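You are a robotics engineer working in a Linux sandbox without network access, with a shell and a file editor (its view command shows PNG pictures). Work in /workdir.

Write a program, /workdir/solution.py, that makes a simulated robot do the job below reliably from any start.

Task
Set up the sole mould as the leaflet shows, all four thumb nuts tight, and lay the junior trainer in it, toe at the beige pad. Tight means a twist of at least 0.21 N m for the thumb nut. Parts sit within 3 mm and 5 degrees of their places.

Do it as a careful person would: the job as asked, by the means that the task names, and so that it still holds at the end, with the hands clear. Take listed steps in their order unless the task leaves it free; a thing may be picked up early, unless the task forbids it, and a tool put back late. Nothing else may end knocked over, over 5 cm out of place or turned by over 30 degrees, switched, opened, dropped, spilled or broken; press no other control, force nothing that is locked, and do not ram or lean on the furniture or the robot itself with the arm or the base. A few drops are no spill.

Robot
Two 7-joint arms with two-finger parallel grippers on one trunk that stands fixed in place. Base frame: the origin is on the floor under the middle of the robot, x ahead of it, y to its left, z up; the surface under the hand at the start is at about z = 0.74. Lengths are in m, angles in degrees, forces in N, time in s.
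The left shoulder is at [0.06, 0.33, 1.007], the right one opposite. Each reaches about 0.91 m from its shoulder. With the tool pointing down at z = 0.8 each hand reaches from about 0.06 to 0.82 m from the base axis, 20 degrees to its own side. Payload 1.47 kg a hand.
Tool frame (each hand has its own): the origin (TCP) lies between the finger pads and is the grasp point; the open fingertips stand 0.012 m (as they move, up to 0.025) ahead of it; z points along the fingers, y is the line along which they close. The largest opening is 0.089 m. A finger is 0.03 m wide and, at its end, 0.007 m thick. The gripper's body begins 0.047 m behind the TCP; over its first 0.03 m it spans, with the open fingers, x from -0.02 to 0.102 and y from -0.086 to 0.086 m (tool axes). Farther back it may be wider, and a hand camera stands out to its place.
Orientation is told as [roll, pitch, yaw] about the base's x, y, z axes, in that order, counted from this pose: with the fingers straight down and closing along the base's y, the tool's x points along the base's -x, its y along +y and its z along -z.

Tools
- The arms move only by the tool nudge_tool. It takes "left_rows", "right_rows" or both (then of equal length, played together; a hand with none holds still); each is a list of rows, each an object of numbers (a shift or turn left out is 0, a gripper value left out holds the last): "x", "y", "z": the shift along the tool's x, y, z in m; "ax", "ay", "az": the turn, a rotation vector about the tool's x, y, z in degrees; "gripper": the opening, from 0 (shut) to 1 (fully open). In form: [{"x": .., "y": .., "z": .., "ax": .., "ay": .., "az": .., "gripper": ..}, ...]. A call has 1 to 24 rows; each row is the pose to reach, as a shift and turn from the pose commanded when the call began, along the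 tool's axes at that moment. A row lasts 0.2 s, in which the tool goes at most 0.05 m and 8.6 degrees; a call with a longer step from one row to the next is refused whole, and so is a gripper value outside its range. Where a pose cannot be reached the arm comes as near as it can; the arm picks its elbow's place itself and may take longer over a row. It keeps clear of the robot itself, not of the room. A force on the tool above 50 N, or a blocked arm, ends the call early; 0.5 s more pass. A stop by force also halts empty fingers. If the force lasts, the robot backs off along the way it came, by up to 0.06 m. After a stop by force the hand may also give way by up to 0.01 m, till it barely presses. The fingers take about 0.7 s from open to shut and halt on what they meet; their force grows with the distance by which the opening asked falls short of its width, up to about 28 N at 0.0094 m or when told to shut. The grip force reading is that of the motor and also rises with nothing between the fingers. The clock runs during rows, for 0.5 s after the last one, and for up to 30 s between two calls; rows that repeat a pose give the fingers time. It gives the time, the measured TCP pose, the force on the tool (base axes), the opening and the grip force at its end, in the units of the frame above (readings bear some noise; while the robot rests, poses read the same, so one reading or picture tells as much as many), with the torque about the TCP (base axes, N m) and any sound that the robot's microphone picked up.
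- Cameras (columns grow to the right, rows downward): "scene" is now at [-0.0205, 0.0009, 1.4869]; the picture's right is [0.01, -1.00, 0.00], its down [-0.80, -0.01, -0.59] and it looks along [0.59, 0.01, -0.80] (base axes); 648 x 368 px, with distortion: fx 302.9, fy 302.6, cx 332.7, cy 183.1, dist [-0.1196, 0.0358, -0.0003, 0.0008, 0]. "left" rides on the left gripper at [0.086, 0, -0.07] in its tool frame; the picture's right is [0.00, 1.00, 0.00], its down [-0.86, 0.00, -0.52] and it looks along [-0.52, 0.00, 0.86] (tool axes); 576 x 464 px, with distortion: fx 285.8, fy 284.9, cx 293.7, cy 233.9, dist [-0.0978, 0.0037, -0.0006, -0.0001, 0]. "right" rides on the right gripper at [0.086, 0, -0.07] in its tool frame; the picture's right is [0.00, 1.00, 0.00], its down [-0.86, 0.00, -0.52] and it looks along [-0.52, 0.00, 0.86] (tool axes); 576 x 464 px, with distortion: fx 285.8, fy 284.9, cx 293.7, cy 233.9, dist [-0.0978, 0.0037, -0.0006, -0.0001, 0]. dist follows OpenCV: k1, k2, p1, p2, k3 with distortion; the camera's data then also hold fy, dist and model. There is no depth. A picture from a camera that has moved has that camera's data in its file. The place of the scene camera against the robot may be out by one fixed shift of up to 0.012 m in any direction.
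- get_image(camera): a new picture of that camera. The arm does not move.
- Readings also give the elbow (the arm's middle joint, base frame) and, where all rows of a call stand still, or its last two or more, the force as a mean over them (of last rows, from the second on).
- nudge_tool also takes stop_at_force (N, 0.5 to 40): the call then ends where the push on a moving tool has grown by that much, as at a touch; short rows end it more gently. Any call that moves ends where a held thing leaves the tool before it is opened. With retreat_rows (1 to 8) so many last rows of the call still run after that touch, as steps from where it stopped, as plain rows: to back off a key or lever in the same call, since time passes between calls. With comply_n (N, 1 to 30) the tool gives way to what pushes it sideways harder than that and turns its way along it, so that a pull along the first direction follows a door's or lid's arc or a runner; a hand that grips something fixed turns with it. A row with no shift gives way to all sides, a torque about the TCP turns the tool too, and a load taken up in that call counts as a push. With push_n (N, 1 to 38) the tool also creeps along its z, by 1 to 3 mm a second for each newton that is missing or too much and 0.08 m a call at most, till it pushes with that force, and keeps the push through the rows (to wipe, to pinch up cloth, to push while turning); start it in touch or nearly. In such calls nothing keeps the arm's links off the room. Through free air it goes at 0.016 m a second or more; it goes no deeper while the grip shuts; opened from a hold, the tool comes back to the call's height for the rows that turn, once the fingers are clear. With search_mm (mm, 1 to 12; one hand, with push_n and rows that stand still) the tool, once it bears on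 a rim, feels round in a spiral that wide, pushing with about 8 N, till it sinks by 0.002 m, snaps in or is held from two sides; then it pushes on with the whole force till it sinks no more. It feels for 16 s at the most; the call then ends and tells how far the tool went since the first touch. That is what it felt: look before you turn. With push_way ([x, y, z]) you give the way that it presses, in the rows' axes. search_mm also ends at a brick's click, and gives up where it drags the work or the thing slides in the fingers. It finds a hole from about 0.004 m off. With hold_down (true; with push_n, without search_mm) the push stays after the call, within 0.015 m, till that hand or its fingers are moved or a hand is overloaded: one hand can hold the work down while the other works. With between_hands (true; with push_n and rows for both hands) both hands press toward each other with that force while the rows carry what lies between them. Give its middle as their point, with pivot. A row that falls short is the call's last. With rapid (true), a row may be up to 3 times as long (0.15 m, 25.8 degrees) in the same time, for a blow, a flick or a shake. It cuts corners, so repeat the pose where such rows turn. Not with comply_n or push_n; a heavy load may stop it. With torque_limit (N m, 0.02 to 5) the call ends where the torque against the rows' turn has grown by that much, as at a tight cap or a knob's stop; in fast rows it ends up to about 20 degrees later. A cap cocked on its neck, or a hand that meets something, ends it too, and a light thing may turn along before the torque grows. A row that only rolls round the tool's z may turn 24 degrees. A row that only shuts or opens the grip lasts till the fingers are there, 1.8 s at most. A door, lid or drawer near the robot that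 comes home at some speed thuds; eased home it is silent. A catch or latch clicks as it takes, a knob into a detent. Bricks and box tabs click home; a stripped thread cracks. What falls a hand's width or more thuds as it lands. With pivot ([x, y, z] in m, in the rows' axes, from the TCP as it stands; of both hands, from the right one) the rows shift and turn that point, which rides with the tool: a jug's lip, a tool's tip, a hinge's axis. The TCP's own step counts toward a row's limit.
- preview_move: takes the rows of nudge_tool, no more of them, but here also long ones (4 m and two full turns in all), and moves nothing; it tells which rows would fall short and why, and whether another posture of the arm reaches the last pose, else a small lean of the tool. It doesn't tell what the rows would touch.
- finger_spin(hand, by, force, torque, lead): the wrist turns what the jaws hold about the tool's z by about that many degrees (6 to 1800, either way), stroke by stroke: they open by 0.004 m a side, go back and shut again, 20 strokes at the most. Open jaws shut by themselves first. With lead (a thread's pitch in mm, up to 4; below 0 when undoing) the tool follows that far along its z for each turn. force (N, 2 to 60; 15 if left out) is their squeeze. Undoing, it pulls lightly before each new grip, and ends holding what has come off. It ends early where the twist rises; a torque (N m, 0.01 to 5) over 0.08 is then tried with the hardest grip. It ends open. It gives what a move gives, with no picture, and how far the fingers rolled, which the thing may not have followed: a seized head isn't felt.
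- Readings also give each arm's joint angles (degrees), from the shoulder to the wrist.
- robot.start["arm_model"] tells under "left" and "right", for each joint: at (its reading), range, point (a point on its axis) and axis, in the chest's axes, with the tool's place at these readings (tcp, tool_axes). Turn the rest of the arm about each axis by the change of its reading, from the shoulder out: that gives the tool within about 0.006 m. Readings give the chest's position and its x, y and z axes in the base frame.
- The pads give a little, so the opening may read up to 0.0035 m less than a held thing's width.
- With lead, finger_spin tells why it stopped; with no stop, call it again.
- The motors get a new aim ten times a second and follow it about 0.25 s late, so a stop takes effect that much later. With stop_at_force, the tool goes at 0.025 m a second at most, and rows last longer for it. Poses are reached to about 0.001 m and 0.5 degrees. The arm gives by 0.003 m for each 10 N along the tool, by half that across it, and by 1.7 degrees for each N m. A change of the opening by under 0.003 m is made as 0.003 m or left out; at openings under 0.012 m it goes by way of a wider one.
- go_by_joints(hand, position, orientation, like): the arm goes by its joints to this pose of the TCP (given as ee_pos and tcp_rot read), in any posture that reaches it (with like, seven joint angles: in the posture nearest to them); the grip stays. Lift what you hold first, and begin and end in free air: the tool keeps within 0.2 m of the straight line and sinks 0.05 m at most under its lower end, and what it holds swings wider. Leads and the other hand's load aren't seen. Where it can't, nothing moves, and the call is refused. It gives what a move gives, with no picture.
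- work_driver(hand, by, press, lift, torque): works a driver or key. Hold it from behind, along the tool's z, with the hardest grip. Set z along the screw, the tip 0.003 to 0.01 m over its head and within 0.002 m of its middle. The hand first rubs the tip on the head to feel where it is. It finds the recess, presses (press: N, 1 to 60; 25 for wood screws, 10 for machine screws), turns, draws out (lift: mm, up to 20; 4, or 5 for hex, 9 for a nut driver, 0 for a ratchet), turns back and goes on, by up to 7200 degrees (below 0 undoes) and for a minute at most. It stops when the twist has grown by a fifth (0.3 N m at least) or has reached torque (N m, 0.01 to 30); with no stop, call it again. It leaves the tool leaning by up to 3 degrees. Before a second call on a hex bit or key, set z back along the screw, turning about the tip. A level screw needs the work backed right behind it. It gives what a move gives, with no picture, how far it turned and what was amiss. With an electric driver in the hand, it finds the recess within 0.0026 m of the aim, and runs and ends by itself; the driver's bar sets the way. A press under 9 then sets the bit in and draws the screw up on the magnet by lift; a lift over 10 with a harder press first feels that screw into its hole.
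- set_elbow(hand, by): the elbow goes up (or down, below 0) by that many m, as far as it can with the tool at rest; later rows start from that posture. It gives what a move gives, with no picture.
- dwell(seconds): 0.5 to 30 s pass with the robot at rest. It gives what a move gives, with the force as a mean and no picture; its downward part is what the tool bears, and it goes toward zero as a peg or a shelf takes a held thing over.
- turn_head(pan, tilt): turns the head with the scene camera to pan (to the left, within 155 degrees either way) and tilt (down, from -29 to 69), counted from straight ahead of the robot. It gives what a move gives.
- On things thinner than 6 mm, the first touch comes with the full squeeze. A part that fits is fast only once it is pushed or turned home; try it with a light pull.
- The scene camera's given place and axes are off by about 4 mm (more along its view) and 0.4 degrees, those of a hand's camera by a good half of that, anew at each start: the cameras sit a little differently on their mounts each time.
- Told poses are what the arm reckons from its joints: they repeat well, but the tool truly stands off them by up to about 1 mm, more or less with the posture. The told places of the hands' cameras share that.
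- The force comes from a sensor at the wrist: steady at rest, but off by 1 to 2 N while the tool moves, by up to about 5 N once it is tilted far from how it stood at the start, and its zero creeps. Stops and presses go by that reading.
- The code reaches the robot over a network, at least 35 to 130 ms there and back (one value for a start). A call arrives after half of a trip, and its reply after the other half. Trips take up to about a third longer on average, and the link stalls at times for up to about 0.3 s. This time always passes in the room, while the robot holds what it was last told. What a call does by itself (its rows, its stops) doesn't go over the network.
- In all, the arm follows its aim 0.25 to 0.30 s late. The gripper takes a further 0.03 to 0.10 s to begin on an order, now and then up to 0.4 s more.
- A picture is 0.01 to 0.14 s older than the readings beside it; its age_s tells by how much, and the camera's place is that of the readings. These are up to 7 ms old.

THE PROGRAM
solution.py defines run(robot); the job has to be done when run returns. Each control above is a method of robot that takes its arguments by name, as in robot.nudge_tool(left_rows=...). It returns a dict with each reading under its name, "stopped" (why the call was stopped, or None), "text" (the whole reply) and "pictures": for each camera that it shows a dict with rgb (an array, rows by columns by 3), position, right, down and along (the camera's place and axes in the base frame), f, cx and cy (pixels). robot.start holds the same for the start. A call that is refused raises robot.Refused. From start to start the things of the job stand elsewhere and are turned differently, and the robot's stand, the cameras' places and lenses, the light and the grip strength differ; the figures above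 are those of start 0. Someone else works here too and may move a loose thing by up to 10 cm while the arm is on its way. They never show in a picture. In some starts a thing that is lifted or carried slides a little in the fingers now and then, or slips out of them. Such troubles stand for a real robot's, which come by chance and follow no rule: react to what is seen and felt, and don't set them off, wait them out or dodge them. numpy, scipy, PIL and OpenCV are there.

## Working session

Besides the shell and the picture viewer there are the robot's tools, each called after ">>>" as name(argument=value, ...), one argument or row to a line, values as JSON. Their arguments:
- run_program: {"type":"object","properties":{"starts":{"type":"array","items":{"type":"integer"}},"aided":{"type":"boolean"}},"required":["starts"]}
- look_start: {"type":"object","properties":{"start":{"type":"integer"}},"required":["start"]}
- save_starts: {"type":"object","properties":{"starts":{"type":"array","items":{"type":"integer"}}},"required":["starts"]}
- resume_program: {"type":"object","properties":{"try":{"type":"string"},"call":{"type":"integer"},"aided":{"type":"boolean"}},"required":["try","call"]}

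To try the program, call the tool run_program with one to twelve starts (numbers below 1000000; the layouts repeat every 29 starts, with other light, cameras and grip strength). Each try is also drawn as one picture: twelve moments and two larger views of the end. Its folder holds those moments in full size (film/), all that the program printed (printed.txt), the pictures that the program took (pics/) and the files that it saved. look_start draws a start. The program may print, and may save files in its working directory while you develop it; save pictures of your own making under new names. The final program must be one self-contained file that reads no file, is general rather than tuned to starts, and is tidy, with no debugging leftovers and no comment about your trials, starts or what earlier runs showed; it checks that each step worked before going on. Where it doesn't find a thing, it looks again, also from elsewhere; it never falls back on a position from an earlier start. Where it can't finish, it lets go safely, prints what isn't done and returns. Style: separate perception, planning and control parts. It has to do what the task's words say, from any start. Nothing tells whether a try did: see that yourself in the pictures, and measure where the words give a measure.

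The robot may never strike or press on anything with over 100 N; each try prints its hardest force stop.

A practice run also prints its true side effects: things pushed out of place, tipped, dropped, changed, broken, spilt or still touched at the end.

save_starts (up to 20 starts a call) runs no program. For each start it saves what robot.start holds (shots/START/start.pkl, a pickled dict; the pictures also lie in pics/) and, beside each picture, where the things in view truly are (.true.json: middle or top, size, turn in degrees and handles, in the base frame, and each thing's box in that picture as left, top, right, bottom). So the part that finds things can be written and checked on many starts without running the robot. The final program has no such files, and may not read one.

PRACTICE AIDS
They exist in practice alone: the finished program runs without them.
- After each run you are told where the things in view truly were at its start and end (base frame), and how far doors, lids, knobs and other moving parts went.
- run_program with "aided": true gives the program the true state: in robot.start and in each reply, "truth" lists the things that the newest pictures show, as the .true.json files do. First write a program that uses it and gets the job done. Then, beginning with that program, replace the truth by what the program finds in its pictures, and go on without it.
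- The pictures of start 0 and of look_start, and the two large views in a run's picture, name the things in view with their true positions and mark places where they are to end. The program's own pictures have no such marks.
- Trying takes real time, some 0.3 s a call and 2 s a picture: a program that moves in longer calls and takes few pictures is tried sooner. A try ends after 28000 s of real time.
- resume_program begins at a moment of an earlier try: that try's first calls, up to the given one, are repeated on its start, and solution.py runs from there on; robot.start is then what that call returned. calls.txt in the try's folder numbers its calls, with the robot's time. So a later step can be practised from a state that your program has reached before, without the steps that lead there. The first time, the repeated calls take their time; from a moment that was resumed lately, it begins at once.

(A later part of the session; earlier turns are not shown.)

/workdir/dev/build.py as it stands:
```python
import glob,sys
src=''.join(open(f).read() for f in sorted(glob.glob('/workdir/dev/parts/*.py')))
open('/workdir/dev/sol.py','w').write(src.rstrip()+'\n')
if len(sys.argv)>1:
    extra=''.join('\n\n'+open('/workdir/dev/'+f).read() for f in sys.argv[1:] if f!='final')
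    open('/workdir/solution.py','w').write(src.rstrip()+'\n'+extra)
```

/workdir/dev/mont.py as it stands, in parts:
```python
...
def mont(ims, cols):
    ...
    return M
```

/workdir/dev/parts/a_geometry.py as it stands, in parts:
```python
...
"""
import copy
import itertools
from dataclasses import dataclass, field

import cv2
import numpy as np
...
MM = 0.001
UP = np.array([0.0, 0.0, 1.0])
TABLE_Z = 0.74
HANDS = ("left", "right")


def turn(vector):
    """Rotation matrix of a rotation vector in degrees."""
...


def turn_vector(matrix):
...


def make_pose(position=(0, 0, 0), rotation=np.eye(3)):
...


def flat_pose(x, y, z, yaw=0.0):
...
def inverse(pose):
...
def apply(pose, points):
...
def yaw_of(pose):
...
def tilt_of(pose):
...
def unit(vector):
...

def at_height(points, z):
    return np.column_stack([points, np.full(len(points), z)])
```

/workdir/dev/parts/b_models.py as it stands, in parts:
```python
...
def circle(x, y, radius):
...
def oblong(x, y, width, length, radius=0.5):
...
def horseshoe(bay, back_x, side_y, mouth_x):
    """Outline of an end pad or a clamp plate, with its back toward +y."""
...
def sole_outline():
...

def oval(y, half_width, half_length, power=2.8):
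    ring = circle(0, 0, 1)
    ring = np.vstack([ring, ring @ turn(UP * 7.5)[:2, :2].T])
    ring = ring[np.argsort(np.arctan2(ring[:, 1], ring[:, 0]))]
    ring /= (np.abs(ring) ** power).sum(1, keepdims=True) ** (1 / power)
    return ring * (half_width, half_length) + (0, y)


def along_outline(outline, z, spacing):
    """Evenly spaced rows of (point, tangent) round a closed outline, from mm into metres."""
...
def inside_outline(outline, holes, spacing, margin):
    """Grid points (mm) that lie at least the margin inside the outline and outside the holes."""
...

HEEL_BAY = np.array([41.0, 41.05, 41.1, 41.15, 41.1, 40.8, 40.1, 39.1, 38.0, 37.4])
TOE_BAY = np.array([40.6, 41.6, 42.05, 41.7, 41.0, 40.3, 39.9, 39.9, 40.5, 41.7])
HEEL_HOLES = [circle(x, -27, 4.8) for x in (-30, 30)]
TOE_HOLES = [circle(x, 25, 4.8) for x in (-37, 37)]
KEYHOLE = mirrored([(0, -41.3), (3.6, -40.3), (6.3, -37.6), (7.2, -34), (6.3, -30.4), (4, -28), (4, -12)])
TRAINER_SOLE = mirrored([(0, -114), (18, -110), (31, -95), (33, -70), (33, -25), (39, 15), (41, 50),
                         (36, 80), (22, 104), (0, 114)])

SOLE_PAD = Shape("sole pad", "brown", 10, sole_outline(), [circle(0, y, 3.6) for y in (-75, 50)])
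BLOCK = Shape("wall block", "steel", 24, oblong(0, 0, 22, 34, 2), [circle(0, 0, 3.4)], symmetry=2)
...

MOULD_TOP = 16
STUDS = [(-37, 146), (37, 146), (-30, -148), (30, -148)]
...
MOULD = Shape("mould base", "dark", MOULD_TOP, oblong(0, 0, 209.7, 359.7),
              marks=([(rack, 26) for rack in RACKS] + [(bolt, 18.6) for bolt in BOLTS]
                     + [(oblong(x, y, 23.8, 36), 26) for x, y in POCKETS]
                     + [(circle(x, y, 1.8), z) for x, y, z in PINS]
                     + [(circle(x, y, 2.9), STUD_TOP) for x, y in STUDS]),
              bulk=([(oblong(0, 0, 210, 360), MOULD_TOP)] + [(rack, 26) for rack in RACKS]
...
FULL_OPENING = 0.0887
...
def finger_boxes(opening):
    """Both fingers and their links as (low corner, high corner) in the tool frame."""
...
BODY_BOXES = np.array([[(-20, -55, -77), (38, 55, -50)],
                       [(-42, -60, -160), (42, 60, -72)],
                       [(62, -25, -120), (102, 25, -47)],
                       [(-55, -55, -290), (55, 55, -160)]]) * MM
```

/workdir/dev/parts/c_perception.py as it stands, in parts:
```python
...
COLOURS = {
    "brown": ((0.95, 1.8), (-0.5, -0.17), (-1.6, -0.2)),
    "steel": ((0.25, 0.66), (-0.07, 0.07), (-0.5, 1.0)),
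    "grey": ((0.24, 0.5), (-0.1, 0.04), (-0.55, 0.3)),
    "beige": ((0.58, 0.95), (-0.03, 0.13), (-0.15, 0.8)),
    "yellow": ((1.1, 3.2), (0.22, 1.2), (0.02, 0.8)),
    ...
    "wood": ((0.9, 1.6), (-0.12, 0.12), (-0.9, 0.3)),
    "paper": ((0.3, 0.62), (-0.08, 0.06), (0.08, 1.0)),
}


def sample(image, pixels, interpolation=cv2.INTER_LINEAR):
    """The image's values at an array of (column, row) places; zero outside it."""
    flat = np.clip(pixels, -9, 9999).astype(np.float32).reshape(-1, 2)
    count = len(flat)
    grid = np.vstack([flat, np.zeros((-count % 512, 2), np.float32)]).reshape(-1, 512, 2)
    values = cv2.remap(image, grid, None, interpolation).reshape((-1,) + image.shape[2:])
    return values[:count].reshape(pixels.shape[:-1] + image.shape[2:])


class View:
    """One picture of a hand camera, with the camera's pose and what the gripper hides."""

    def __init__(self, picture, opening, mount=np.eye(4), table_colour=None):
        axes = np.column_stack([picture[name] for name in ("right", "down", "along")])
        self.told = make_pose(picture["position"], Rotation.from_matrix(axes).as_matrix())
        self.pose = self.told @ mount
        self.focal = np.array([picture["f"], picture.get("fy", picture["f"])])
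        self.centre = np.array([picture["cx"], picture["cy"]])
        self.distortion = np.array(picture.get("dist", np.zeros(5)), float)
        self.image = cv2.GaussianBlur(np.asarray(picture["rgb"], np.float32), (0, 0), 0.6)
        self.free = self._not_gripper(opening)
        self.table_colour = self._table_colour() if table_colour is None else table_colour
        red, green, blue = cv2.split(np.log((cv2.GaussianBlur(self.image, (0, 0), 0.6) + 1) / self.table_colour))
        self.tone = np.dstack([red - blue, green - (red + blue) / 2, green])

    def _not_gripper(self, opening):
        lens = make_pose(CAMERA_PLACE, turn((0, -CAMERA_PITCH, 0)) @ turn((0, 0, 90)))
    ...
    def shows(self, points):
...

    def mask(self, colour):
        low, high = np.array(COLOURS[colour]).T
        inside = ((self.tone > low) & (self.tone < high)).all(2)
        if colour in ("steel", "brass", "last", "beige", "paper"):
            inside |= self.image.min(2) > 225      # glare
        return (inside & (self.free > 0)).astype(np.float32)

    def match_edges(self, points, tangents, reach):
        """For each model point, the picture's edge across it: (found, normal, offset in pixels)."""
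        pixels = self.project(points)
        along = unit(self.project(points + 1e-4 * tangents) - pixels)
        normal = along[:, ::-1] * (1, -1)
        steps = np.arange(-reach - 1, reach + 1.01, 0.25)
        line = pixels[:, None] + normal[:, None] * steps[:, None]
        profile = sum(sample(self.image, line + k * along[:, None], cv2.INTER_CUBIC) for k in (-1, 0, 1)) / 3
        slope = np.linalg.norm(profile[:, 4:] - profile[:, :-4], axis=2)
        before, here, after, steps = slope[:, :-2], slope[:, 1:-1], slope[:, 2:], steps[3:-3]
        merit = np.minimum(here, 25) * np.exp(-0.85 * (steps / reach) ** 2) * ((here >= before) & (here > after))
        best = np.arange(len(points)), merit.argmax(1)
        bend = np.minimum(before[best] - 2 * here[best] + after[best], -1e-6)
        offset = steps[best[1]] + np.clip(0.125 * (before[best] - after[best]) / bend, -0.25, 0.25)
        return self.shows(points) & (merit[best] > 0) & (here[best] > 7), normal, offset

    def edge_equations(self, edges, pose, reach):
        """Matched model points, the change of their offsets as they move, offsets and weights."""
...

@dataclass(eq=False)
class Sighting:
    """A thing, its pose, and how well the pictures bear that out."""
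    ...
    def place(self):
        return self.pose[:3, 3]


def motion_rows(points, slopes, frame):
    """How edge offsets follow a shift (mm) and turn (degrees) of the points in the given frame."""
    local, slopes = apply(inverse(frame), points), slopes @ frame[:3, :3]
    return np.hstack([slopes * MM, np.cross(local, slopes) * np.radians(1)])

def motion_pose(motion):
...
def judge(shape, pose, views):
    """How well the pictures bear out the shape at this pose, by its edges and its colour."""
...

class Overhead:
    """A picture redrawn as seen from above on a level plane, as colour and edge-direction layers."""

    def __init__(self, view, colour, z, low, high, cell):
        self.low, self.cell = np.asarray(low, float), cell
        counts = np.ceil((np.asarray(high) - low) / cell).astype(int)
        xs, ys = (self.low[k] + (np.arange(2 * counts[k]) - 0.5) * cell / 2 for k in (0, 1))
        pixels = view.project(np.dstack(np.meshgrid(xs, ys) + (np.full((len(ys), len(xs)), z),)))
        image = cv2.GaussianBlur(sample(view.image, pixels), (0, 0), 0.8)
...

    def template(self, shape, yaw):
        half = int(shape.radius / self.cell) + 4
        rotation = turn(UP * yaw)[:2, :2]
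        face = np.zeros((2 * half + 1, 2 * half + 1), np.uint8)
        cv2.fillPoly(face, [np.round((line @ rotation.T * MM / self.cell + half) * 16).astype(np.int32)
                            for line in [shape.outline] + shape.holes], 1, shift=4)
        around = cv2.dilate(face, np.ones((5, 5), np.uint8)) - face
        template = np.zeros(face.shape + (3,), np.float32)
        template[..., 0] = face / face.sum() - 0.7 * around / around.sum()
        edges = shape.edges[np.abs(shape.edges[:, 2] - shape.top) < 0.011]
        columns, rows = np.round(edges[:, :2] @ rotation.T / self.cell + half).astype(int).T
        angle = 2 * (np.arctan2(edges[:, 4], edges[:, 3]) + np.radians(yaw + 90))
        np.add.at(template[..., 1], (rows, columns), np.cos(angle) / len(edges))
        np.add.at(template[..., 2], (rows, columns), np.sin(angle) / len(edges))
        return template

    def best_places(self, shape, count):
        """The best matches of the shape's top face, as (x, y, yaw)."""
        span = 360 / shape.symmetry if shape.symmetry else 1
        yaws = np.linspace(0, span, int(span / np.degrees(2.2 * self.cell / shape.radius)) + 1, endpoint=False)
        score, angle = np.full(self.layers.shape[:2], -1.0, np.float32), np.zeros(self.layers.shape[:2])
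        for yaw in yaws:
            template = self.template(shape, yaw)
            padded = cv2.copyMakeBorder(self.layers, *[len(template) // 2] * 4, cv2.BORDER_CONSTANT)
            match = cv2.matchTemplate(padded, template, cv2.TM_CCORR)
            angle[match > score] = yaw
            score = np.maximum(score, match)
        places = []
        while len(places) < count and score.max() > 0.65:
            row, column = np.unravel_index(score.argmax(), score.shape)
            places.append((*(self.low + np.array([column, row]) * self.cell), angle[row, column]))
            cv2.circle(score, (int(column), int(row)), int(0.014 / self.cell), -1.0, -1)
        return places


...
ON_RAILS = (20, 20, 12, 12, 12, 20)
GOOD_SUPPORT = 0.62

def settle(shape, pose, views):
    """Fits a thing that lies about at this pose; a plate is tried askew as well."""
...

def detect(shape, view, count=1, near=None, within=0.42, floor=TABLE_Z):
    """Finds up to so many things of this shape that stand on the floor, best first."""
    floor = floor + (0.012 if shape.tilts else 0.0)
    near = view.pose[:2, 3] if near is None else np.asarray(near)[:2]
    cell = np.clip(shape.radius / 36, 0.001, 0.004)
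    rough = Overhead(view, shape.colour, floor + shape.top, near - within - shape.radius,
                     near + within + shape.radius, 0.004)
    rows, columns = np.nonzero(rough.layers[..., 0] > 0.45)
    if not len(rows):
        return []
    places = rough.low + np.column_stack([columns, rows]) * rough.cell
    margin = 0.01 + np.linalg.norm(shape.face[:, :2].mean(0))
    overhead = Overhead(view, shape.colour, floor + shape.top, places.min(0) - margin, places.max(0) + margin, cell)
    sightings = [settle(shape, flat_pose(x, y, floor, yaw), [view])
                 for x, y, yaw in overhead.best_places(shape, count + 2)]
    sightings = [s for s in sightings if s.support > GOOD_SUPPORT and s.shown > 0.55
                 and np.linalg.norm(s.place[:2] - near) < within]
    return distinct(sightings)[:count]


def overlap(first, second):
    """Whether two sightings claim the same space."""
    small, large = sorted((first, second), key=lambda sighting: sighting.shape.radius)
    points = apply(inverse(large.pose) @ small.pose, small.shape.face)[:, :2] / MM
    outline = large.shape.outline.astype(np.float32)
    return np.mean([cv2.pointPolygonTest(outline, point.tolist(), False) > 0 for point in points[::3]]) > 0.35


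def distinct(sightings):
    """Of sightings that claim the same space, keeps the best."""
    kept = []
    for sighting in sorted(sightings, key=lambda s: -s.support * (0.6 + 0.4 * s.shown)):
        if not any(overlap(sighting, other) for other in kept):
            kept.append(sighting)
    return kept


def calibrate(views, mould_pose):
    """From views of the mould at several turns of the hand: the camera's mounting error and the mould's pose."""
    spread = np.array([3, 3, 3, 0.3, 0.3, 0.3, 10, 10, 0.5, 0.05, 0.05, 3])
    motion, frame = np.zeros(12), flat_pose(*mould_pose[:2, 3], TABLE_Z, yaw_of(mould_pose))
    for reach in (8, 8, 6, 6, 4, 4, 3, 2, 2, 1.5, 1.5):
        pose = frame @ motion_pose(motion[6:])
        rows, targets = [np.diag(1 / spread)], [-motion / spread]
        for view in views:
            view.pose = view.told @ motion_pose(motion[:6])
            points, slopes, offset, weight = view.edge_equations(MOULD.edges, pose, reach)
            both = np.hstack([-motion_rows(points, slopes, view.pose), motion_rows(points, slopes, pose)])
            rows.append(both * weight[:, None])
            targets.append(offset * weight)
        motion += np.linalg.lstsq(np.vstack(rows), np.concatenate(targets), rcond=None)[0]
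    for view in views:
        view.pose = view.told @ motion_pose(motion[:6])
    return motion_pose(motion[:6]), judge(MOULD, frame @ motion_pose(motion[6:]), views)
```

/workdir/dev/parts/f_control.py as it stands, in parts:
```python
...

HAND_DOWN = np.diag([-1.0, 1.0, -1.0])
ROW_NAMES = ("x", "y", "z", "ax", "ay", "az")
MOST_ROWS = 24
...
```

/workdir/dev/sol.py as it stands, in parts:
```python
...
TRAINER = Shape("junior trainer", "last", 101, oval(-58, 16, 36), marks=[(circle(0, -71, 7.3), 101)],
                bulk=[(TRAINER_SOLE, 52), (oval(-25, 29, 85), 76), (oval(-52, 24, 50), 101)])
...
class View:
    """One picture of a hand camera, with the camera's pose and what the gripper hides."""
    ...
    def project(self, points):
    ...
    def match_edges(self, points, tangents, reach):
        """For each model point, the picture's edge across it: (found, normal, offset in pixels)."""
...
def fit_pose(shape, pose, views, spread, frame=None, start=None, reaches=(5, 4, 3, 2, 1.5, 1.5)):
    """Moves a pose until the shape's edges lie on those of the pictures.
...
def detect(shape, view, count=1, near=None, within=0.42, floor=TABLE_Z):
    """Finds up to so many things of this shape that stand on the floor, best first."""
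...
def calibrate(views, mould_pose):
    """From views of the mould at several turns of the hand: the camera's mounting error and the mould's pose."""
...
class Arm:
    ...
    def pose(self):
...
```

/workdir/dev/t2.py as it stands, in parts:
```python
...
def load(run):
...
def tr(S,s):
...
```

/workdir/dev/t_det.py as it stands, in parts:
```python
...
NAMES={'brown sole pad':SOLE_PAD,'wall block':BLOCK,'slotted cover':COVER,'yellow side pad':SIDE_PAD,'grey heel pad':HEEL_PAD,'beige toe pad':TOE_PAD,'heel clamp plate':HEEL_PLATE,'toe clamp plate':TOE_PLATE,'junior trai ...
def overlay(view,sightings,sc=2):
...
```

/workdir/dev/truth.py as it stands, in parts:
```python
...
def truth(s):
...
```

View /workdir/tmp/a.png

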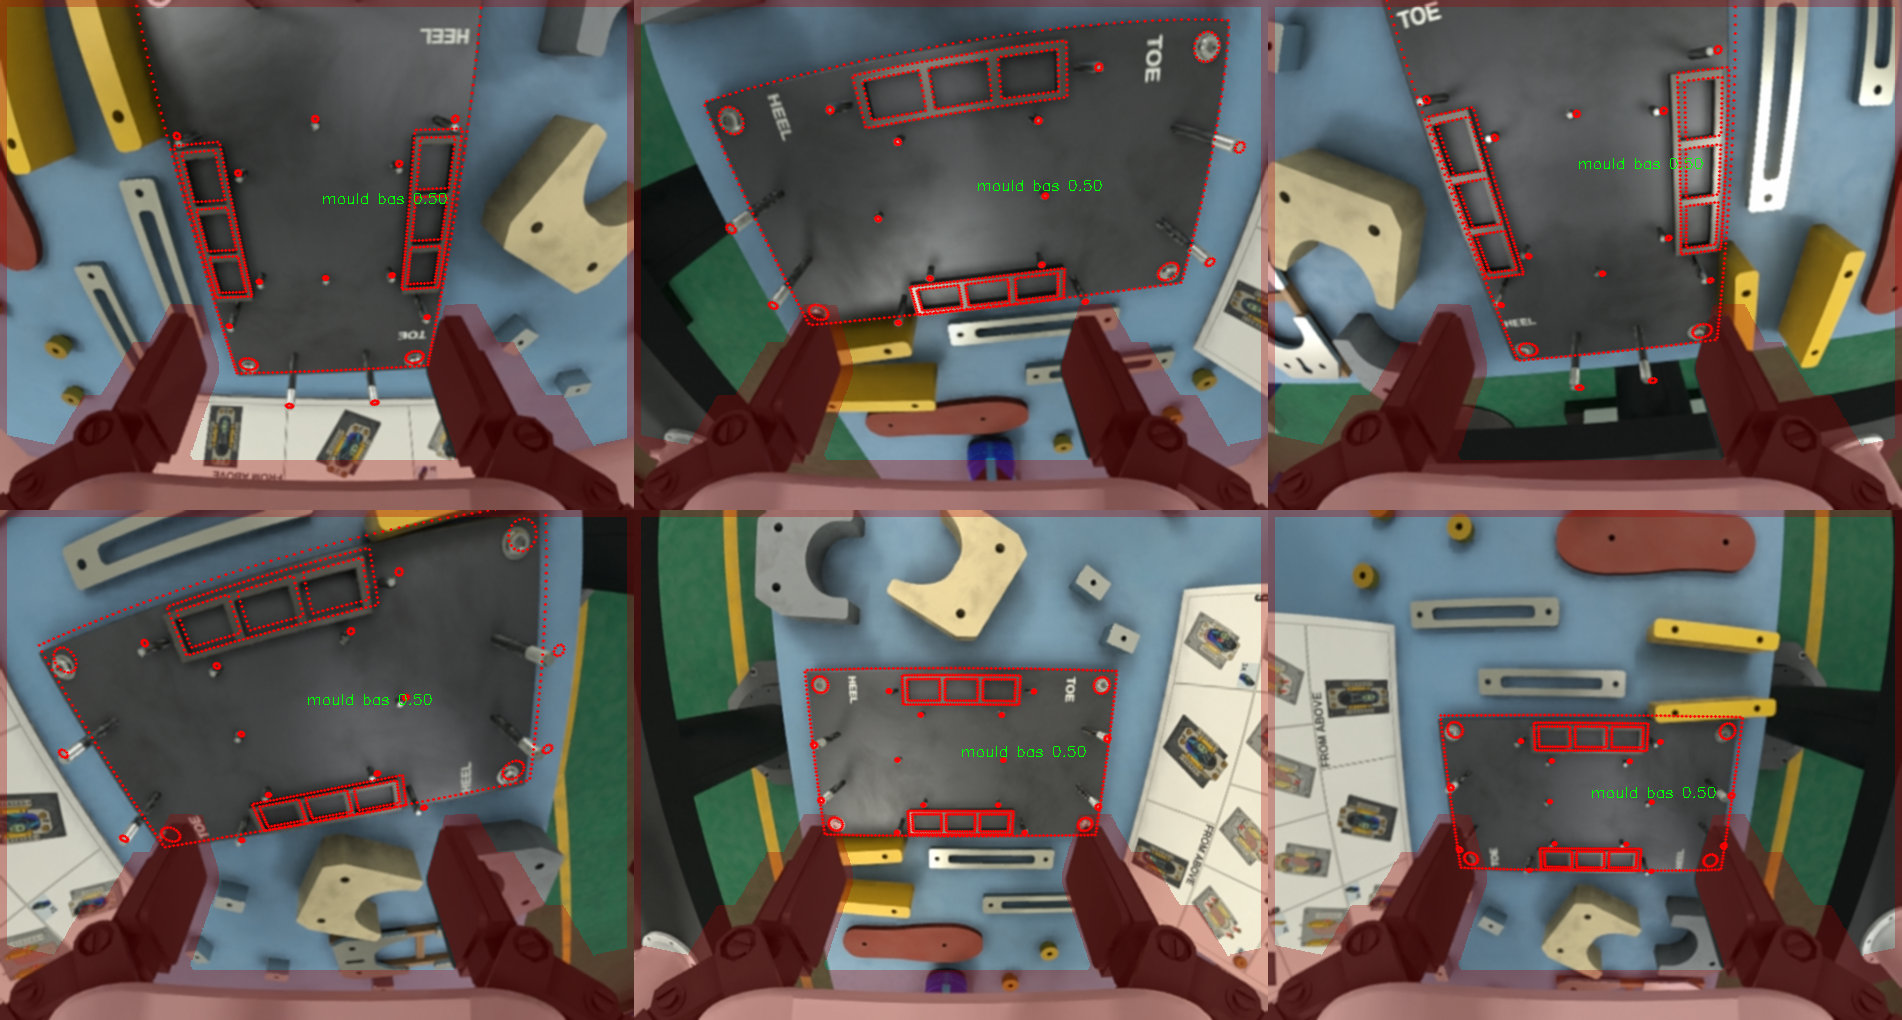

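```bash
cd /workdir; head -12 runs/007_start13/calls.txt | cut -c1-150; ls runs/007_start13; nproc; python3 -c "import cv2; print(cv2.getNumThreads(), cv2.__version__)"
```

```text
1 7.8 s nudge_tool
2 11.1 s nudge_tool
3 16.6 s nudge_tool
4 20.0 s nudge_tool
5 20.1 s get_image
6 21.8 s nudge_tool
7 21.9 s get_image
8 23.6 s nudge_tool
9 23.7 s get_image
10 29.2 s nudge_tool
11 32.0 s nudge_tool
12 32.1 s get_image
calls.txt
film
film.png
pics
printed.txt
solution.py
views.pkl
2
2 4.12.0
```

```bash
cd /workdir/dev && cat > t3.py <<'E'
from t2 import *
L=pickle.load(open('/workdir/runs/005_start0/views.pkl','rb'))
ims=[]
for i in (50,51,52):
    n,h,p,r,t=L[i]; v=View(p,r[h+'_gripper_width'])
    T=[x for x in truth(0) if x['name']=='junior trainer'][0]
    S=detect(TRAINER,v); print([(tr(x,0),x.support) for x in S],T)
    P=flat_pose(*T['centre'][:2],0.74,T['yaw'])
    im=overlay(v,S,2)
    for o,z in TRAINER.bulk:
        uv=v.project(apply(P,at_height(o,z if z>60 else 10)*MM)); cv2.polylines(im,[(uv*2).astype(np.int32)],True,(0,255,255),1)
    c=v.project(apply(P,UP*0.05)[None])[0]*2; x0,y0=int(np.clip(c[0]-330,0,1152-660)),int(np.clip(c[1]-330,0,928-660))
    ims.append(im[y0:y0+660,x0:x0+660])
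cv2.imwrite('/workdir/tmp/a.png',mont(ims,3))
E
python3 t3.py
```

```text
[('[ 2.03  1.92 -0.47] 0.0 tilt 0.0/0', np.float64(0.818077474892396))] {'name': 'junior trainer', 'centre': [0.575, -0.391, 0.791], 'size': [0.082, 0.228, 0.101], 'yaw': -59.0, 'tilt': 0, 'foot_top_z': [0.74, 0.841], 'box': [435, 140, 499, 197]}
[('[-0.06 -0.49 -0.51] -0.2 tilt 0.1/0', np.float64(0.7156384505021521))] {'name': 'junior trainer', 'centre': [0.575, -0.391, 0.791], 'size': [0.082, 0.228, 0.101], 'yaw': -59.0, 'tilt': 0, 'foot_top_z': [0.74, 0.841], 'box': [435, 140, 499, 197]}
[('[-1.51  1.85 -0.5 ] -0.8 tilt 0.0/0', np.float64(0.7658536585365854))] {'name': 'junior trainer', 'centre': [0.575, -0.391, 0.791], 'size': [0.082, 0.228, 0.101], 'yaw': -59.0, 'tilt': 0, 'foot_top_z': [0.74, 0.841], 'box': [435, 140, 499, 197]}
```

View /workdir/tmp/a.png

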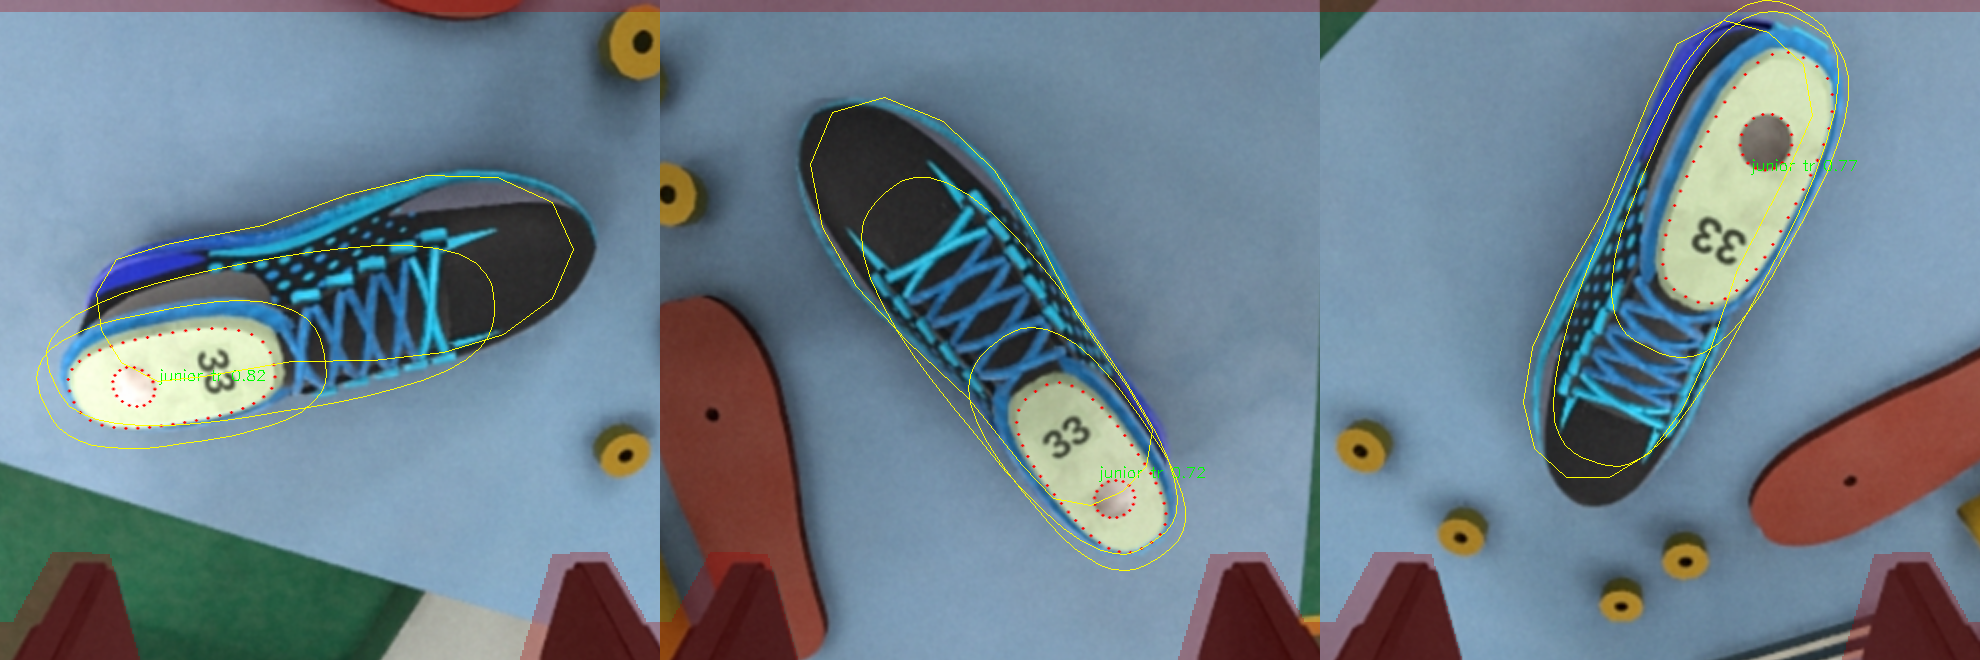

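```bash
cd /workdir/dev && cat > t3.py <<'E'
from t2 import *
L=pickle.load(open('/workdir/runs/005_start0/views.pkl','rb'))
cal=[View(p,r[h+'_gripper_width']) for n,h,p,r,t in L[27:39]]
mount,M=calibrate(cal,flat_pose(.5545,.0605,.74,-90)); print(mount[:3,3]*1000,turn_vector(mount),M.place*1000,yaw_of(M.pose),M.support)
V=[View(p,r[h+'_gripper_width'],mount) for n,h,p,r,t in L[50:53]]
P=flat_pose(.575,-.391,.74,-59)
S=fit_pose(TRAINER,P,V,(5,5,5,.1,.1,3)); print(S.place*1000,yaw_of(S.pose),S.support)
E=TRAINER.edges
out=[]
for v in V:
    pts=apply(S.pose,E[:,:3]); f,n,o=v.match_edges(pts,E[:,3:]@S.pose[:3,:3].T,3)
    N=np.cross(E[:,3:],UP); d=((v.project(pts+N@S.pose[:3,:3].T*1e-3)-v.project(pts))*n).sum(1)
    out.append(np.where(f,o/d,np.nan))
out=np.array(out)
for k in range(0,len(E),2): print(E[k,:2]*1000,out[:,k],(E[k,:2]*1000+np.nanmedian(out[:,k])*N[k,:2]))
E
python3 t3.py
```

```text
[-1.72 -0.31 -3.32] [-0.27 -0.14  0.05] [554.48  60.75 740.9 ] -90.0293188093212 0.8803846970506586
[ 574.78 -390.88  740.75] -59.859423230849636 0.6424677187948351
[-15.93 -64.9 ] [0.76 1.57 1.17] [-17.1  -64.93]
[-15.41 -73.55] [0.24 1.24 0.92] [-16.32 -73.66]
[-13.91 -82.07] [-0.16  0.46  0.82] [-14.35 -82.2 ]
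[-10.21 -89.84] [-1.05 -0.07  0.66] [-10.16 -89.79]
[ -2.84 -93.86] [ 0.03 -0.3   1.33] [ -2.85 -93.89]
[  5.72 -93.2 ] [-0.5  -0.21  1.62] [  5.66 -93.  ]
[ 11.79 -87.35] [-0.66  0.73 -0.42] [ 11.43 -87.14]
[ 14.54 -79.17] [-0.18  1.09  0.14] [ 14.67 -79.2 ]
[ 15.66 -70.59] [0.1  1.3  0.32] [ 15.99 -70.61]
[ 15.98 -61.93] [0.29 1.7  0.33] [ 16.31 -61.93]
[ 15.98 -53.27] [0.37 0.15 0.16] [ 16.14 -53.26]
[ 15.61 -44.61] [0.22 0.03 0.13] [ 15.74 -44.6 ]
[ 14.37 -36.04] [0.25 0.01 0.08] [ 14.45 -36.03]
[ 11.4  -27.96] [ 0.57 -0.04 -0.11] [ 11.37 -27.97]
[  4.96 -22.55] [ 0.05  0.49 -0.14] [  4.97 -22.51]
[ -3.64 -22.24] [ 0.44  0.68 -0.07] [ -3.69 -21.8 ]
[-10.73 -26.77] [0.84 0.91 0.25] [-11.42 -26.29]
[-14.08 -34.71] [1.02 0.95 1.71] [-15.08 -34.49]
[-15.51 -43.25] [1.03 0.94 1.44] [-16.53 -43.14]
[-15.95 -51.9 ] [0.77 1.65 1.19] [-17.14 -51.87]
[-15.99 -60.57] [0.73 1.45 1.07] [-17.06 -60.57]
[  6.19 -67.17] [ 0.05  0.2  -0.1 ] [  6.23 -67.15]
[  1.99 -63.99] [ 0.32  0.82 -0.29] [  2.08 -63.68]
[ -3.24 -64.51] [  nan  0.59 -0.23] [ -3.31 -64.34]
[ -6.75 -68.39] [ 0.44  0.32 -0.03] [ -7.04 -68.26]
[ -6.75 -73.61] [0.09 0.25 0.41] [ -6.98 -73.71]
[ -3.24 -77.49] [0.65 0.15 0.38] [ -3.39 -77.84]
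[  1.99 -78.01] [ 0.85 -0.29  0.38] [  2.1  -78.37]
[  6.19 -74.83] [ 0.41 -0.31  0.17] [  6.33 -74.92]
```

```bash
cd /workdir/dev && python3 - <<'E'
p='/workdir/dev/parts/a_geometry.py'
s=open(p).read()
s=s.replace('''import copy
import itertools
from dataclasses import dataclass, field
''','''import itertools
from dataclasses import dataclass, field
from functools import cache, cached_property
''')
s=s.replace('''HANDS = ("left", "right")
''','''HANDS = ("left", "right")
HAND_DOWN = np.diag([-1.0, 1.0, -1.0])
''')
s=s.replace('''def at_height(points, z):
    return np.column_stack([points, np.full(len(points), z)])
''','''def at_height(points, z):
    return np.column_stack([points, np.full(len(points), z)])


def sample(image, pixels, interpolation=cv2.INTER_LINEAR):
    """The image's values at an array of (column, row) places; zero outside it."""
    flat = np.clip(pixels, -9, 9999).astype(np.float32).reshape(-1, 2)
    count = len(flat)
    grid = np.vstack([flat, np.zeros((512 - count % 512, 2), np.float32)]).reshape(-1, 512, 2)
    values = cv2.remap(image, grid, None, interpolation).reshape((-1,) + image.shape[2:])
    return values[:count].reshape(pixels.shape[:-1] + image.shape[2:])
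''')
open(p,'w').write(s)

p='/workdir/dev/parts/f_control.py'
s=open(p).read().replace('HAND_DOWN = np.diag([-1.0, 1.0, -1.0])\n','')
open(p,'w').write(s)

p='/workdir/dev/parts/b_models.py'
s=open(p).read()
s=s.replace('power=2.8','power=2.55')
i=s.index('@dataclass(eq=False)\nclass Shape'); j=s.index('HEEL_BAY =')
s=s[:i]+'''@dataclass(frozen=True)
class Site:
    """Where the fingers may take a thing, in mm: they close on (x, y) along the heading."""
    x: float
    y: float
    heading: float
    span: float             # the material between them is no wider than this
    low: float              # their tips stay this far above the thing's underside
    handicap: float = 0.0


FAR = 50.0      # distances beyond this many mm are not told apart


@dataclass(eq=False)
class Shape:
    """A kind of thing, drawn in mm with the origin under its middle and +y toward the mould's toe."""
    name: str
    colour: str
    height: float
    outline: np.ndarray                         # of the top face
    holes: list = field(default_factory=list)
    marks: list = field(default_factory=list)   # further visible outlines, as (outline, z)
    bulk: list = None                           # what it fills, as (outline, top), if not a prism
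    symmetry: int = 1                           # turns that leave it alike; 0 for a round thing
    sites: list = field(default_factory=list)
    tilts: bool = False                         # may rest askew on the rails

    def __post_init__(self):
        self.top = self.height * MM
        self.bulk = self.bulk or [(self.outline, self.height)]
        self.radius = np.linalg.norm(self.outline, axis=1).max() * MM
        self.extent = max(np.linalg.norm(outline, axis=1).max() for outline, _ in self.bulk) * MM
        spacing = np.clip(self.radius / MM / 22, 1.5, 5.0)
        rims = [along_outline(self.outline, self.height, spacing)]
        rims += [along_outline(hole, self.height, spacing * 0.6) for hole in self.holes]
        self.rim_count = len(rims[0])
        self.edges = np.vstack(rims + [along_outline(line, z, spacing * 0.6) for line, z in self.marks])
        self.foot = along_outline(self.bulk[0][0], 0, spacing)
        self.face = at_height(inside_outline(self.outline, self.holes, 1.8 * spacing, 2.0), self.height) * MM

    def alike(self, pose):
        """All poses in which the thing looks as it does in this one."""
        count = self.symmetry or 24
        return [pose @ flat_pose(0, 0, 0, 360 * k / count) for k in range(count)]

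    @cached_property
    def nearness(self):
        """For each top of the bulk, a map in mm of how much nearer than FAR its outlines are."""
        half, maps = int(self.extent / MM + FAR), {}
        for outline, top in self.bulk:
            outside = maps.setdefault(top, np.ones((2 * half + 1, 2 * half + 1), np.uint8))
            cv2.fillPoly(outside, [np.round((outline + half) * 16).astype(np.int32)], 0, shift=4)
        return {top: np.maximum(FAR - cv2.distanceTransform(outside, cv2.DIST_L2, 5), 0)
                for top, outside in maps.items()}

    def room(self, points):
        """How far (mm) points in its own frame are from it; room above it counts threefold."""
        local, room = points / MM, np.full(points.shape[:-1], FAR)
        for top, nearness in self.nearness.items():
            beside = FAR - sample(nearness, local[..., :2] + len(nearness) // 2)
            room = np.minimum(room, np.maximum(beside, 3 * (local[..., 2] - top)))
        return room


def horseshoe_sites(back, lows):
    """From the back to the bay, or else by one of the two horns."""
    return [Site(x, back * y, heading, span, low, handicap + 0.8 * (low - lows[0]))
            for x, y, heading, span, handicap in ((0, 20, 90, 75, 0), (-50, -41, 0, 40, 12), (50, -41, 0, 40, 12))
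            for low in lows]


'''+s[j:]
i=s.index('SOLE_PAD = '); j=s.index('MOULD_TOP = 16')
s=s[:i]+'''SOLE_PAD = Shape("sole pad", "brown", 10, sole_outline(), [circle(0, y, 3.6) for y in (-75, 50)],
                 sites=[Site(0, -42, 0, 80, 1.5), Site(0, -15, 0, 80, 1.5, 1), Site(0, 45, 0, 80, 1.5, 2)])
BLOCK = Shape("wall block", "steel", 24, oblong(0, 0, 22, 34, 2), [circle(0, 0, 3.4)], symmetry=2,
              sites=[Site(0, 0, 0, 40, 12), Site(0, 0, 90, 40, 12, 1)])
COVER = Shape("slotted cover", "steel", 9, oblong(0, 0, 30, 172, 3),
              [circle(0, -75, 3.6), circle(0, 75, 3.6), oblong(0, 0, 13.8, 119.8, 5)], symmetry=2,
              sites=[Site(0, y, 0, 40, 1.5, abs(y) / 12) for y in (0, -20, 20, -40, 40)])
SIDE_PAD = Shape("yellow side pad", "yellow", 50, oblong(0, 0, 18, 132, 4),
                 [circle(0, y, 3.6) for y in (-45, 45)], symmetry=2,
                 sites=[Site(0, y, 0, 40, 35, abs(y) / 15) for y in (0, -20, 20, -40, 40)])
TOE_PAD = Shape("beige toe pad", "beige", 42, horseshoe(TOE_BAY, 47.3, 33, 42.7), TOE_HOLES,
                sites=horseshoe_sites(1, [24]))
HEEL_PAD = Shape("grey heel pad", "grey", 42, horseshoe(HEEL_BAY, 40, 21, 37.4) * (1, -1), HEEL_HOLES,
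                 sites=horseshoe_sites(-1, [24]))
TOE_PLATE = Shape("toe clamp plate", "steel", 6, horseshoe(TOE_BAY + 2, 47.3, 33, 44.7),
                  TOE_HOLES + [oblong(0, 26, 8.8, 28, 4.3)], sites=horseshoe_sites(1, [0.8, 1.8, 2.8]), tilts=True)
HEEL_PLATE = Shape("heel clamp plate", "steel", 6, horseshoe(HEEL_BAY + 2, 40, 21, 39.4) * (1, -1),
                   HEEL_HOLES + [KEYHOLE], sites=horseshoe_sites(-1, [0.8, 1.8, 2.8]), tilts=True)
NUT = Shape("thumb nut", "brass", 18, circle(0, 0, 13.75), [circle(0, 0, 4.15)], symmetry=0,
            sites=[Site(0, 0, 0, 40, 4)])
TRAINER = Shape("junior trainer", "last", 101, oval(-58, 16.6, 36.2), marks=[(circle(0, -71, 7.5), 101)],
                bulk=[(TRAINER_SOLE, 52), (oval(-25, 29, 85), 72), (oval(-52, 23, 50), 101)],
                sites=[Site(0, -45, 0, 60, 76)])
LEAFLET_SLOPE = 54.0

'''+s[j:]
s=s.rstrip()+'''


@cache
def skin(opening_mm):
    """Points all over the fingers at this opening, or over the gripper's body if it is None."""
    boxes, spacing = (BODY_BOXES, 9 * MM) if opening_mm is None else (finger_boxes(opening_mm * MM), 4 * MM)
    points = []
    for low, high in boxes:
        grid = np.stack(np.meshgrid(*(np.linspace(a, b, int((b - a) / spacing) + 2) for a, b in zip(low, high))), -1)
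        points.append(grid[((grid == low) | (grid == high)).any(-1)])
    return np.vstack(points)


def gripper_points(opening):
    return np.vstack([skin(round(min(opening, FULL_OPENING) / MM)), skin(None)])


'''
open(p,'w').write(s)

p='/workdir/dev/parts/c_perception.py'
s=open(p).read()
i=s.index('def sample('); j=s.index('class View')
s=s[:i]+s[j:]
s=s.replace('''        self.tone = np.dstack([red - blue, green - (red + blue) / 2, green])
''','''        self.tone = np.dstack([red - blue, green - (red + blue) / 2, green])
        self.masks = {}
''')
i=s.index('    def mask(self'); j=s.index('    def match_edges')
s=s[:i]+'''    def mask(self, colour):
        if colour not in self.masks:
            inside = cv2.inRange(self.tone, *np.array(COLOURS[colour]).T.copy())
            if colour in GLOSSY:
                inside |= cv2.inRange(self.image, (225, 225, 225), (256, 256, 256))
            self.masks[colour] = (inside & self.free).astype(np.float32)
        return self.masks[colour]

'''+s[j:]
s=s.replace('''    "paper": ((0.3, 0.62), (-0.08, 0.06), (0.08, 1.0)),
}
''','''    "paper": ((0.25, 0.62), (-0.08, 0.08), (-0.05, 1.0)),
    "table": ((-0.2, 0.15), (-0.08, 0.08), (-0.8, 0.4)),
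}
GLOSSY = ("steel", "brass", "last", "beige", "paper")
''')
s=s.replace('''        return self.pose[:3, 3]


def motion_rows''','''        return self.pose[:3, 3]

    def room(self, points):
        return self.shape.room(apply(inverse(self.pose), points))


def motion_rows''')
i=s.index('class Overhead'); j=s.index('    def template(')
s=s[:i]+'''def level_grid(low, high, cell, z):
    xs, ys = (np.arange(low[k], high[k], cell) for k in (0, 1))
    return np.dstack(np.meshgrid(xs, ys) + (np.full((len(ys), len(xs)), z),))


class Overhead:
    """A picture redrawn as seen from above on a level plane, as colour and edge-direction layers."""

    def __init__(self, view, colour, z, low, high, cell):
        self.low, self.cell = np.asarray(low, float), cell
        counts = np.ceil((np.asarray(high) - low) / cell).astype(int)
        corner = self.low - cell / 4
        pixels = view.project(level_grid(corner, corner + (counts - 0.25) * cell, cell / 2, z))
        image = cv2.GaussianBlur(sample(view.image, pixels), (0, 0), 0.8)
        free = sample(view.free, pixels, cv2.INTER_NEAREST).astype(np.float32)
        dx, dy = (cv2.Sobel(image, cv2.CV_32F, *order) / 8 for order in ((1, 0), (0, 1)))
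        strength = (dx * dx + dy * dy).sum(2) + 40
        inner = cv2.erode(free, np.ones((7, 7), np.uint8))
        layers = np.dstack([sample(view.mask(colour), pixels) + 0.25 * (1 - free),
                            inner * (dx * dx - dy * dy).sum(2) / strength,
                            inner * (2 * dx * dy).sum(2) / strength])
        self.layers = cv2.GaussianBlur(cv2.resize(layers, tuple(counts), interpolation=cv2.INTER_AREA), (0, 0), 0.7)

'''+s[j:]
s=s.replace('''        """The best matches of the shape's top face, as (x, y, yaw)."""''','''        """The best matches of the shape's top face, as (score, x, y, yaw)."""''')
s=s.replace('''places.append((*(self.low''','''places.append((score.max(), *(self.low''')
s=s.replace('GOOD_SUPPORT = 0.62','GOOD_SUPPORT = 0.7')
i=s.index('def detect('); j=s.index('def overlap')
s=s[:i]+'''def patches(shape, view, z, near, within, known):
    """Boxes on the level z round patches of the shape's colour that no known thing accounts for."""
    cell = 0.004
    grid = level_grid(near - within - shape.radius, near + within + shape.radius, cell, z)
    coloured = sample(view.mask(shape.colour), view.project(grid)) > 0.5
    for thing in known:
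        coloured[coloured] = thing.room(grid[coloured] * (1, 1, 0) + UP * TABLE_Z) > 0
    labels = cv2.connectedComponents(cv2.dilate(coloured.astype(np.uint8), np.ones((3, 3), np.uint8)))[1]
    least = 0.3 * cv2.contourArea(shape.outline.astype(np.float32)) * (MM / cell) ** 2
    margin = 0.012 + np.linalg.norm(shape.face[:, :2].mean(0))
    for label in np.nonzero(np.bincount(labels[coloured]) > least)[0]:
        places = grid[coloured & (labels == label), :2]
        yield places.min(0) - margin, places.max(0) + margin


def detect(shape, view, count=1, near=None, within=0.42, floor=TABLE_Z, known=()):
    """Finds up to so many things of this shape that stand on the floor, best first."""
    floor = floor + (0.012 if shape.tilts else 0.0)
    near = view.pose[:2, 3] if near is None else np.asarray(near)[:2]
    cell = np.clip(shape.radius / 32, 0.0012, 0.004)
    places = []
    for low, high in patches(shape, view, floor + shape.top, near, within, known):
        places += Overhead(view, shape.colour, floor + shape.top, low, high, cell).best_places(shape, count + 1)
    sightings = [settle(shape, flat_pose(x, y, floor, yaw), [view])
                 for _, x, y, yaw in sorted(places, reverse=True)[:count + 2]]
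    return distinct([s for s in sightings if s.support > GOOD_SUPPORT and s.shown > 0.55
                     and np.linalg.norm(s.place[:2] - near) < within
                     and not any(overlap(s, thing) for thing in known)])[:count]


'''+s[j:]
i=s.index('def overlap'); j=s.index('def distinct')
s=s[:i]+'''def overlap(first, second):
    """Whether two sightings claim the same space."""
    small, large = sorted((first, second), key=lambda sighting: sighting.shape.extent)
    return np.mean(large.room(apply(small.pose, small.shape.face * (1, 1, 0.3))) < 0.5) > 0.35


'''+s[j:]
i=s.index('def calibrate')
s=s[:i]+'''def calibrate(views, mould_pose):
    """From views of the mould at several turns of the hand: the camera's mounting error and the mould."""
    frame = flat_pose(*mould_pose[:2, 3], TABLE_Z, yaw_of(mould_pose))
    starts = [(x, y, 0, 0, 0, 0) for x, y in itertools.product((-6, -2, 2, 6), repeat=2)]
    apparent = []
    for view in views:
        view.pose = view.told
        fits = [fit_pose(MOULD, frame, [view], (20, 20, 4, 0.1, 0.1, 2), start=start, reaches=(5, 4, 3, 2))
                for start in starts]
        apparent.append(inverse(view.pose) @ max(fits, key=lambda fit: fit.support).pose)
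    spread = np.array([3, 3, 3, 0.3, 0.3, 0.3, 10, 10, 0.7, 0.05, 0.05, 3])
    motion = np.zeros(12)
    for reach in (2, 2, 2, 1.5, 1.5, 1.5):
        pose = frame @ motion_pose(motion[6:])
        rows, targets = [np.diag(1 / spread)], [-motion / spread]
        for view, seen in zip(views, apparent):
            view.pose = view.told @ motion_pose(motion[:6])
            matched = view.pose @ seen
            points, slopes, offset, weight = view.edge_equations(MOULD.edges, matched, reach)
            offset += (slopes * (points - apply(pose @ inverse(matched), points))).sum(1)
            both = np.hstack([-motion_rows(points, slopes, view.pose), motion_rows(points, slopes, pose)])
            rows.append(both * weight[:, None])
            targets.append(offset * weight)
        motion += np.linalg.lstsq(np.vstack(rows), np.concatenate(targets), rcond=None)[0]
    for view in views:
        view.pose = view.told @ motion_pose(motion[:6])
    ways = [judge(MOULD, frame @ motion_pose(motion[6:]) @ flat_pose(0, 0, 0, yaw), views) for yaw in (0, 180)]
    return motion_pose(motion[:6]), max(ways, key=lambda way: way.support)


def votes(views, colour, grid, known=()):
    """For each point of a grid, the share of the views that see it in this colour."""
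    seen = sum(view.shows(grid).astype(float) for view in views)
    share = sum(sample(view.mask(colour), view.project(grid)) for view in views) / np.maximum(seen, 1)
    for thing in known:
        share[thing.room(grid * (1, 1, 0) + UP * TABLE_Z) < 2] = 0
    return share


def find_leaflet(views, mould):
    """The leaflet's board, which leans back from its foot beyond the mould."""
    cell = 0.004
    local = level_grid((-0.6, 0.185), (0.6, 0.6), cell, 0.0)
    paper = (votes(views, "paper", apply(mould.pose, local)) > 0.7).astype(np.uint8)
    paper = cv2.morphologyEx(paper, cv2.MORPH_OPEN, np.ones((2, 35), np.uint8))
    if not paper.any():
        return []
    points = local[paper > 0] / MM
    foot = points[:, 1].min()
    ends = points[points[:, 1] < foot + 20, 0]
    board = Shape("leaflet", "paper", 8, oblong(0, 0, np.ptp(ends) + 20, 330))
    pose = make_pose(((ends.min() + ends.max()) / 2 * MM, foot * MM, 0), turn((LEAFLET_SLOPE, 0, 0)))
    return [Sighting(board, mould.pose @ pose @ flat_pose(0, 0.16, 0))]


def find_rails(views, grid, known):
    """The wooden rails that the clamp plates may lie on."""
    wood = (votes(views, "wood", grid + UP * 0.01, known) > 0.4).astype(np.uint8)
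    rails = []
    for contour in cv2.findContours(wood, cv2.RETR_EXTERNAL, cv2.CHAIN_APPROX_SIMPLE)[0]:
        if cv2.contourArea(contour) > 12:
            outline = grid[contour[:, 0, 1], contour[:, 0, 0], :2]
            middle = outline.mean(0)
            box = cv2.boxPoints(cv2.minAreaRect(((outline - middle) / MM).astype(np.float32)))
            shape = Shape("rail", "wood", 12, box + unit(box) * 8, bulk=[((outline - middle) / MM, 12)])
            rails.append(Sighting(shape, flat_pose(*middle, TABLE_Z)))
    return rails


'''
open(p,'w').write(s)
E
python3 build.py && cat > t2.py <<'E'
from t_det import *; from mont import mont
np.set_printoptions(precision=2,suppress=True,linewidth=160)
def load(run,say=True):
    L=pickle.load(open(f'/workdir/runs/{run}/views.pkl','rb'))
    V=[(n,h,View(p,r[h+'_gripper_width'])) for n,h,p,r,t in L]
    m=max((x for n,h,v in V[2:3] for x in detect(MOULD,v)),key=lambda s:s.support*s.shown).pose
    for hand in HANDS:
        t=time.time()
        mount,M=calibrate([v for n,h,v in V if h==hand and n!='park' and judge(MOULD,m,[v]).shown>0.6],m)
        if say: print(hand,mount[:3,3]*1000,turn_vector(mount),M.place*1000,round(yaw_of(M.pose),2),round(M.support,3),'%.1fs'%(time.time()-t))
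        for n,h,v in V:
            if h==hand: v.pose=v.told@mount
    return V,M
def tr(S,s):
    T=[t for t in truth(s) if NAMES.get(t['name']) is S.shape]
    if not T: return ''
    c=apply(S.pose,UP*S.shape.top/2); t=min(T,key=lambda t:np.linalg.norm(c-t['centre']))
    p=360/max(1,S.shape.symmetry)
    return '%s %.1f tilt %.1f/%s'%((c-t['centre'])*1000,(yaw_of(S.pose)-t['yaw']+p/2)%p-p/2,tilt_of(S.pose),t['tilt'])
if __name__=='__main__':
  for run in sys.argv[1:]: load(run)
E
python3 t2.py 007_start1 007_start9 007_start13 007_start20
```

```text
left [-1.56 -1.07  2.39] [0.04 0.09 0.16] [555.05  10.07 738.52] -89.81 0.781 2.6s
right [-2.16  1.03 -3.25] [-0.08 -0.15  0.09] [555.23   9.62 740.63] -90.03 0.86 2.7s
left [ 0.72 -2.12 -2.96] [ 0.15  0.01 -0.05] [604.77  58.8  739.63] -90.0 0.833 2.7s
right [ 2.56 -1.25 -5.1 ] [-0.09 -0.08 -0.36] [605.11  59.99 741.58] -90.02 0.787 2.7sTraceback (most recent call last):
  File "/workdir/dev/t2.py", line 21, in <module>
    for run in sys.argv[1:]: load(run)
                             ~~~~^^^^^
  File "/workdir/dev/t2.py", line 6, in load
    m=max((x for n,h,v in V[2:3] for x in detect(MOULD,v)),key=lambda s:s.support*s.shown).pose
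      ~~~^^^^^^^^^^^^^^^^^^^^^^^^^^^^^^^^^^^^^^^^^^^^^^^^^^^^^^^^^^^^^^^^^^^^^^^^^^^^^^^^^
ValueError: max() iterable argument is empty
```

```bash
cd /workdir/dev && cat > t3.py <<'E'
from t2 import *
import sol; sol.GOOD_SUPPORT=0.3
ims=[]
for run in ('007_start13','007_start20'):
  L=pickle.load(open(f'/workdir/runs/{run}/views.pkl','rb'))
  for n,h,p,r,t in L:
    if n!='survey': continue
    v=View(p,r[h+'_gripper_width']); t=time.time(); S=detect(MOULD,v); print([(s.place*1000,round(s.support,2),round(s.shown,2)) for s in S],round(time.time()-t,1))
    if run.endswith('13'): ims.append(overlay(v,S,1.1))
cv2.imwrite('/workdir/tmp/a.png',mont(ims,3))
E
python3 t3.py
```

```text
[] 0.6
[(array([606.81,  59.8 , 739.27]), np.float64(0.61), np.float64(0.85))] 1.1
[(array([605.96,  56.16, 738.77]), np.float64(0.49), np.float64(0.94))] 1.4
[] 0.0
[(array([606.7 ,  57.68, 739.7 ]), np.float64(0.97), np.float64(0.6))] 0.7
[(array([606.64,  57.6 , 740.01]), np.float64(0.81), np.float64(0.88))] 0.7
[] 0.6
[(array([604.5 ,   9.44, 739.79]), np.float64(0.83), np.float64(0.65))] 1.2
[(array([603.62,   8.4 , 739.09]), np.float64(0.83), np.float64(0.88))] 1.2
[] 0.0
[(array([605.47,   6.56, 740.09]), np.float64(0.89), np.float64(0.85))] 0.7
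[(array([606.16,   6.95, 740.63]), np.float64(0.88), np.float64(0.94))] 1.4
```

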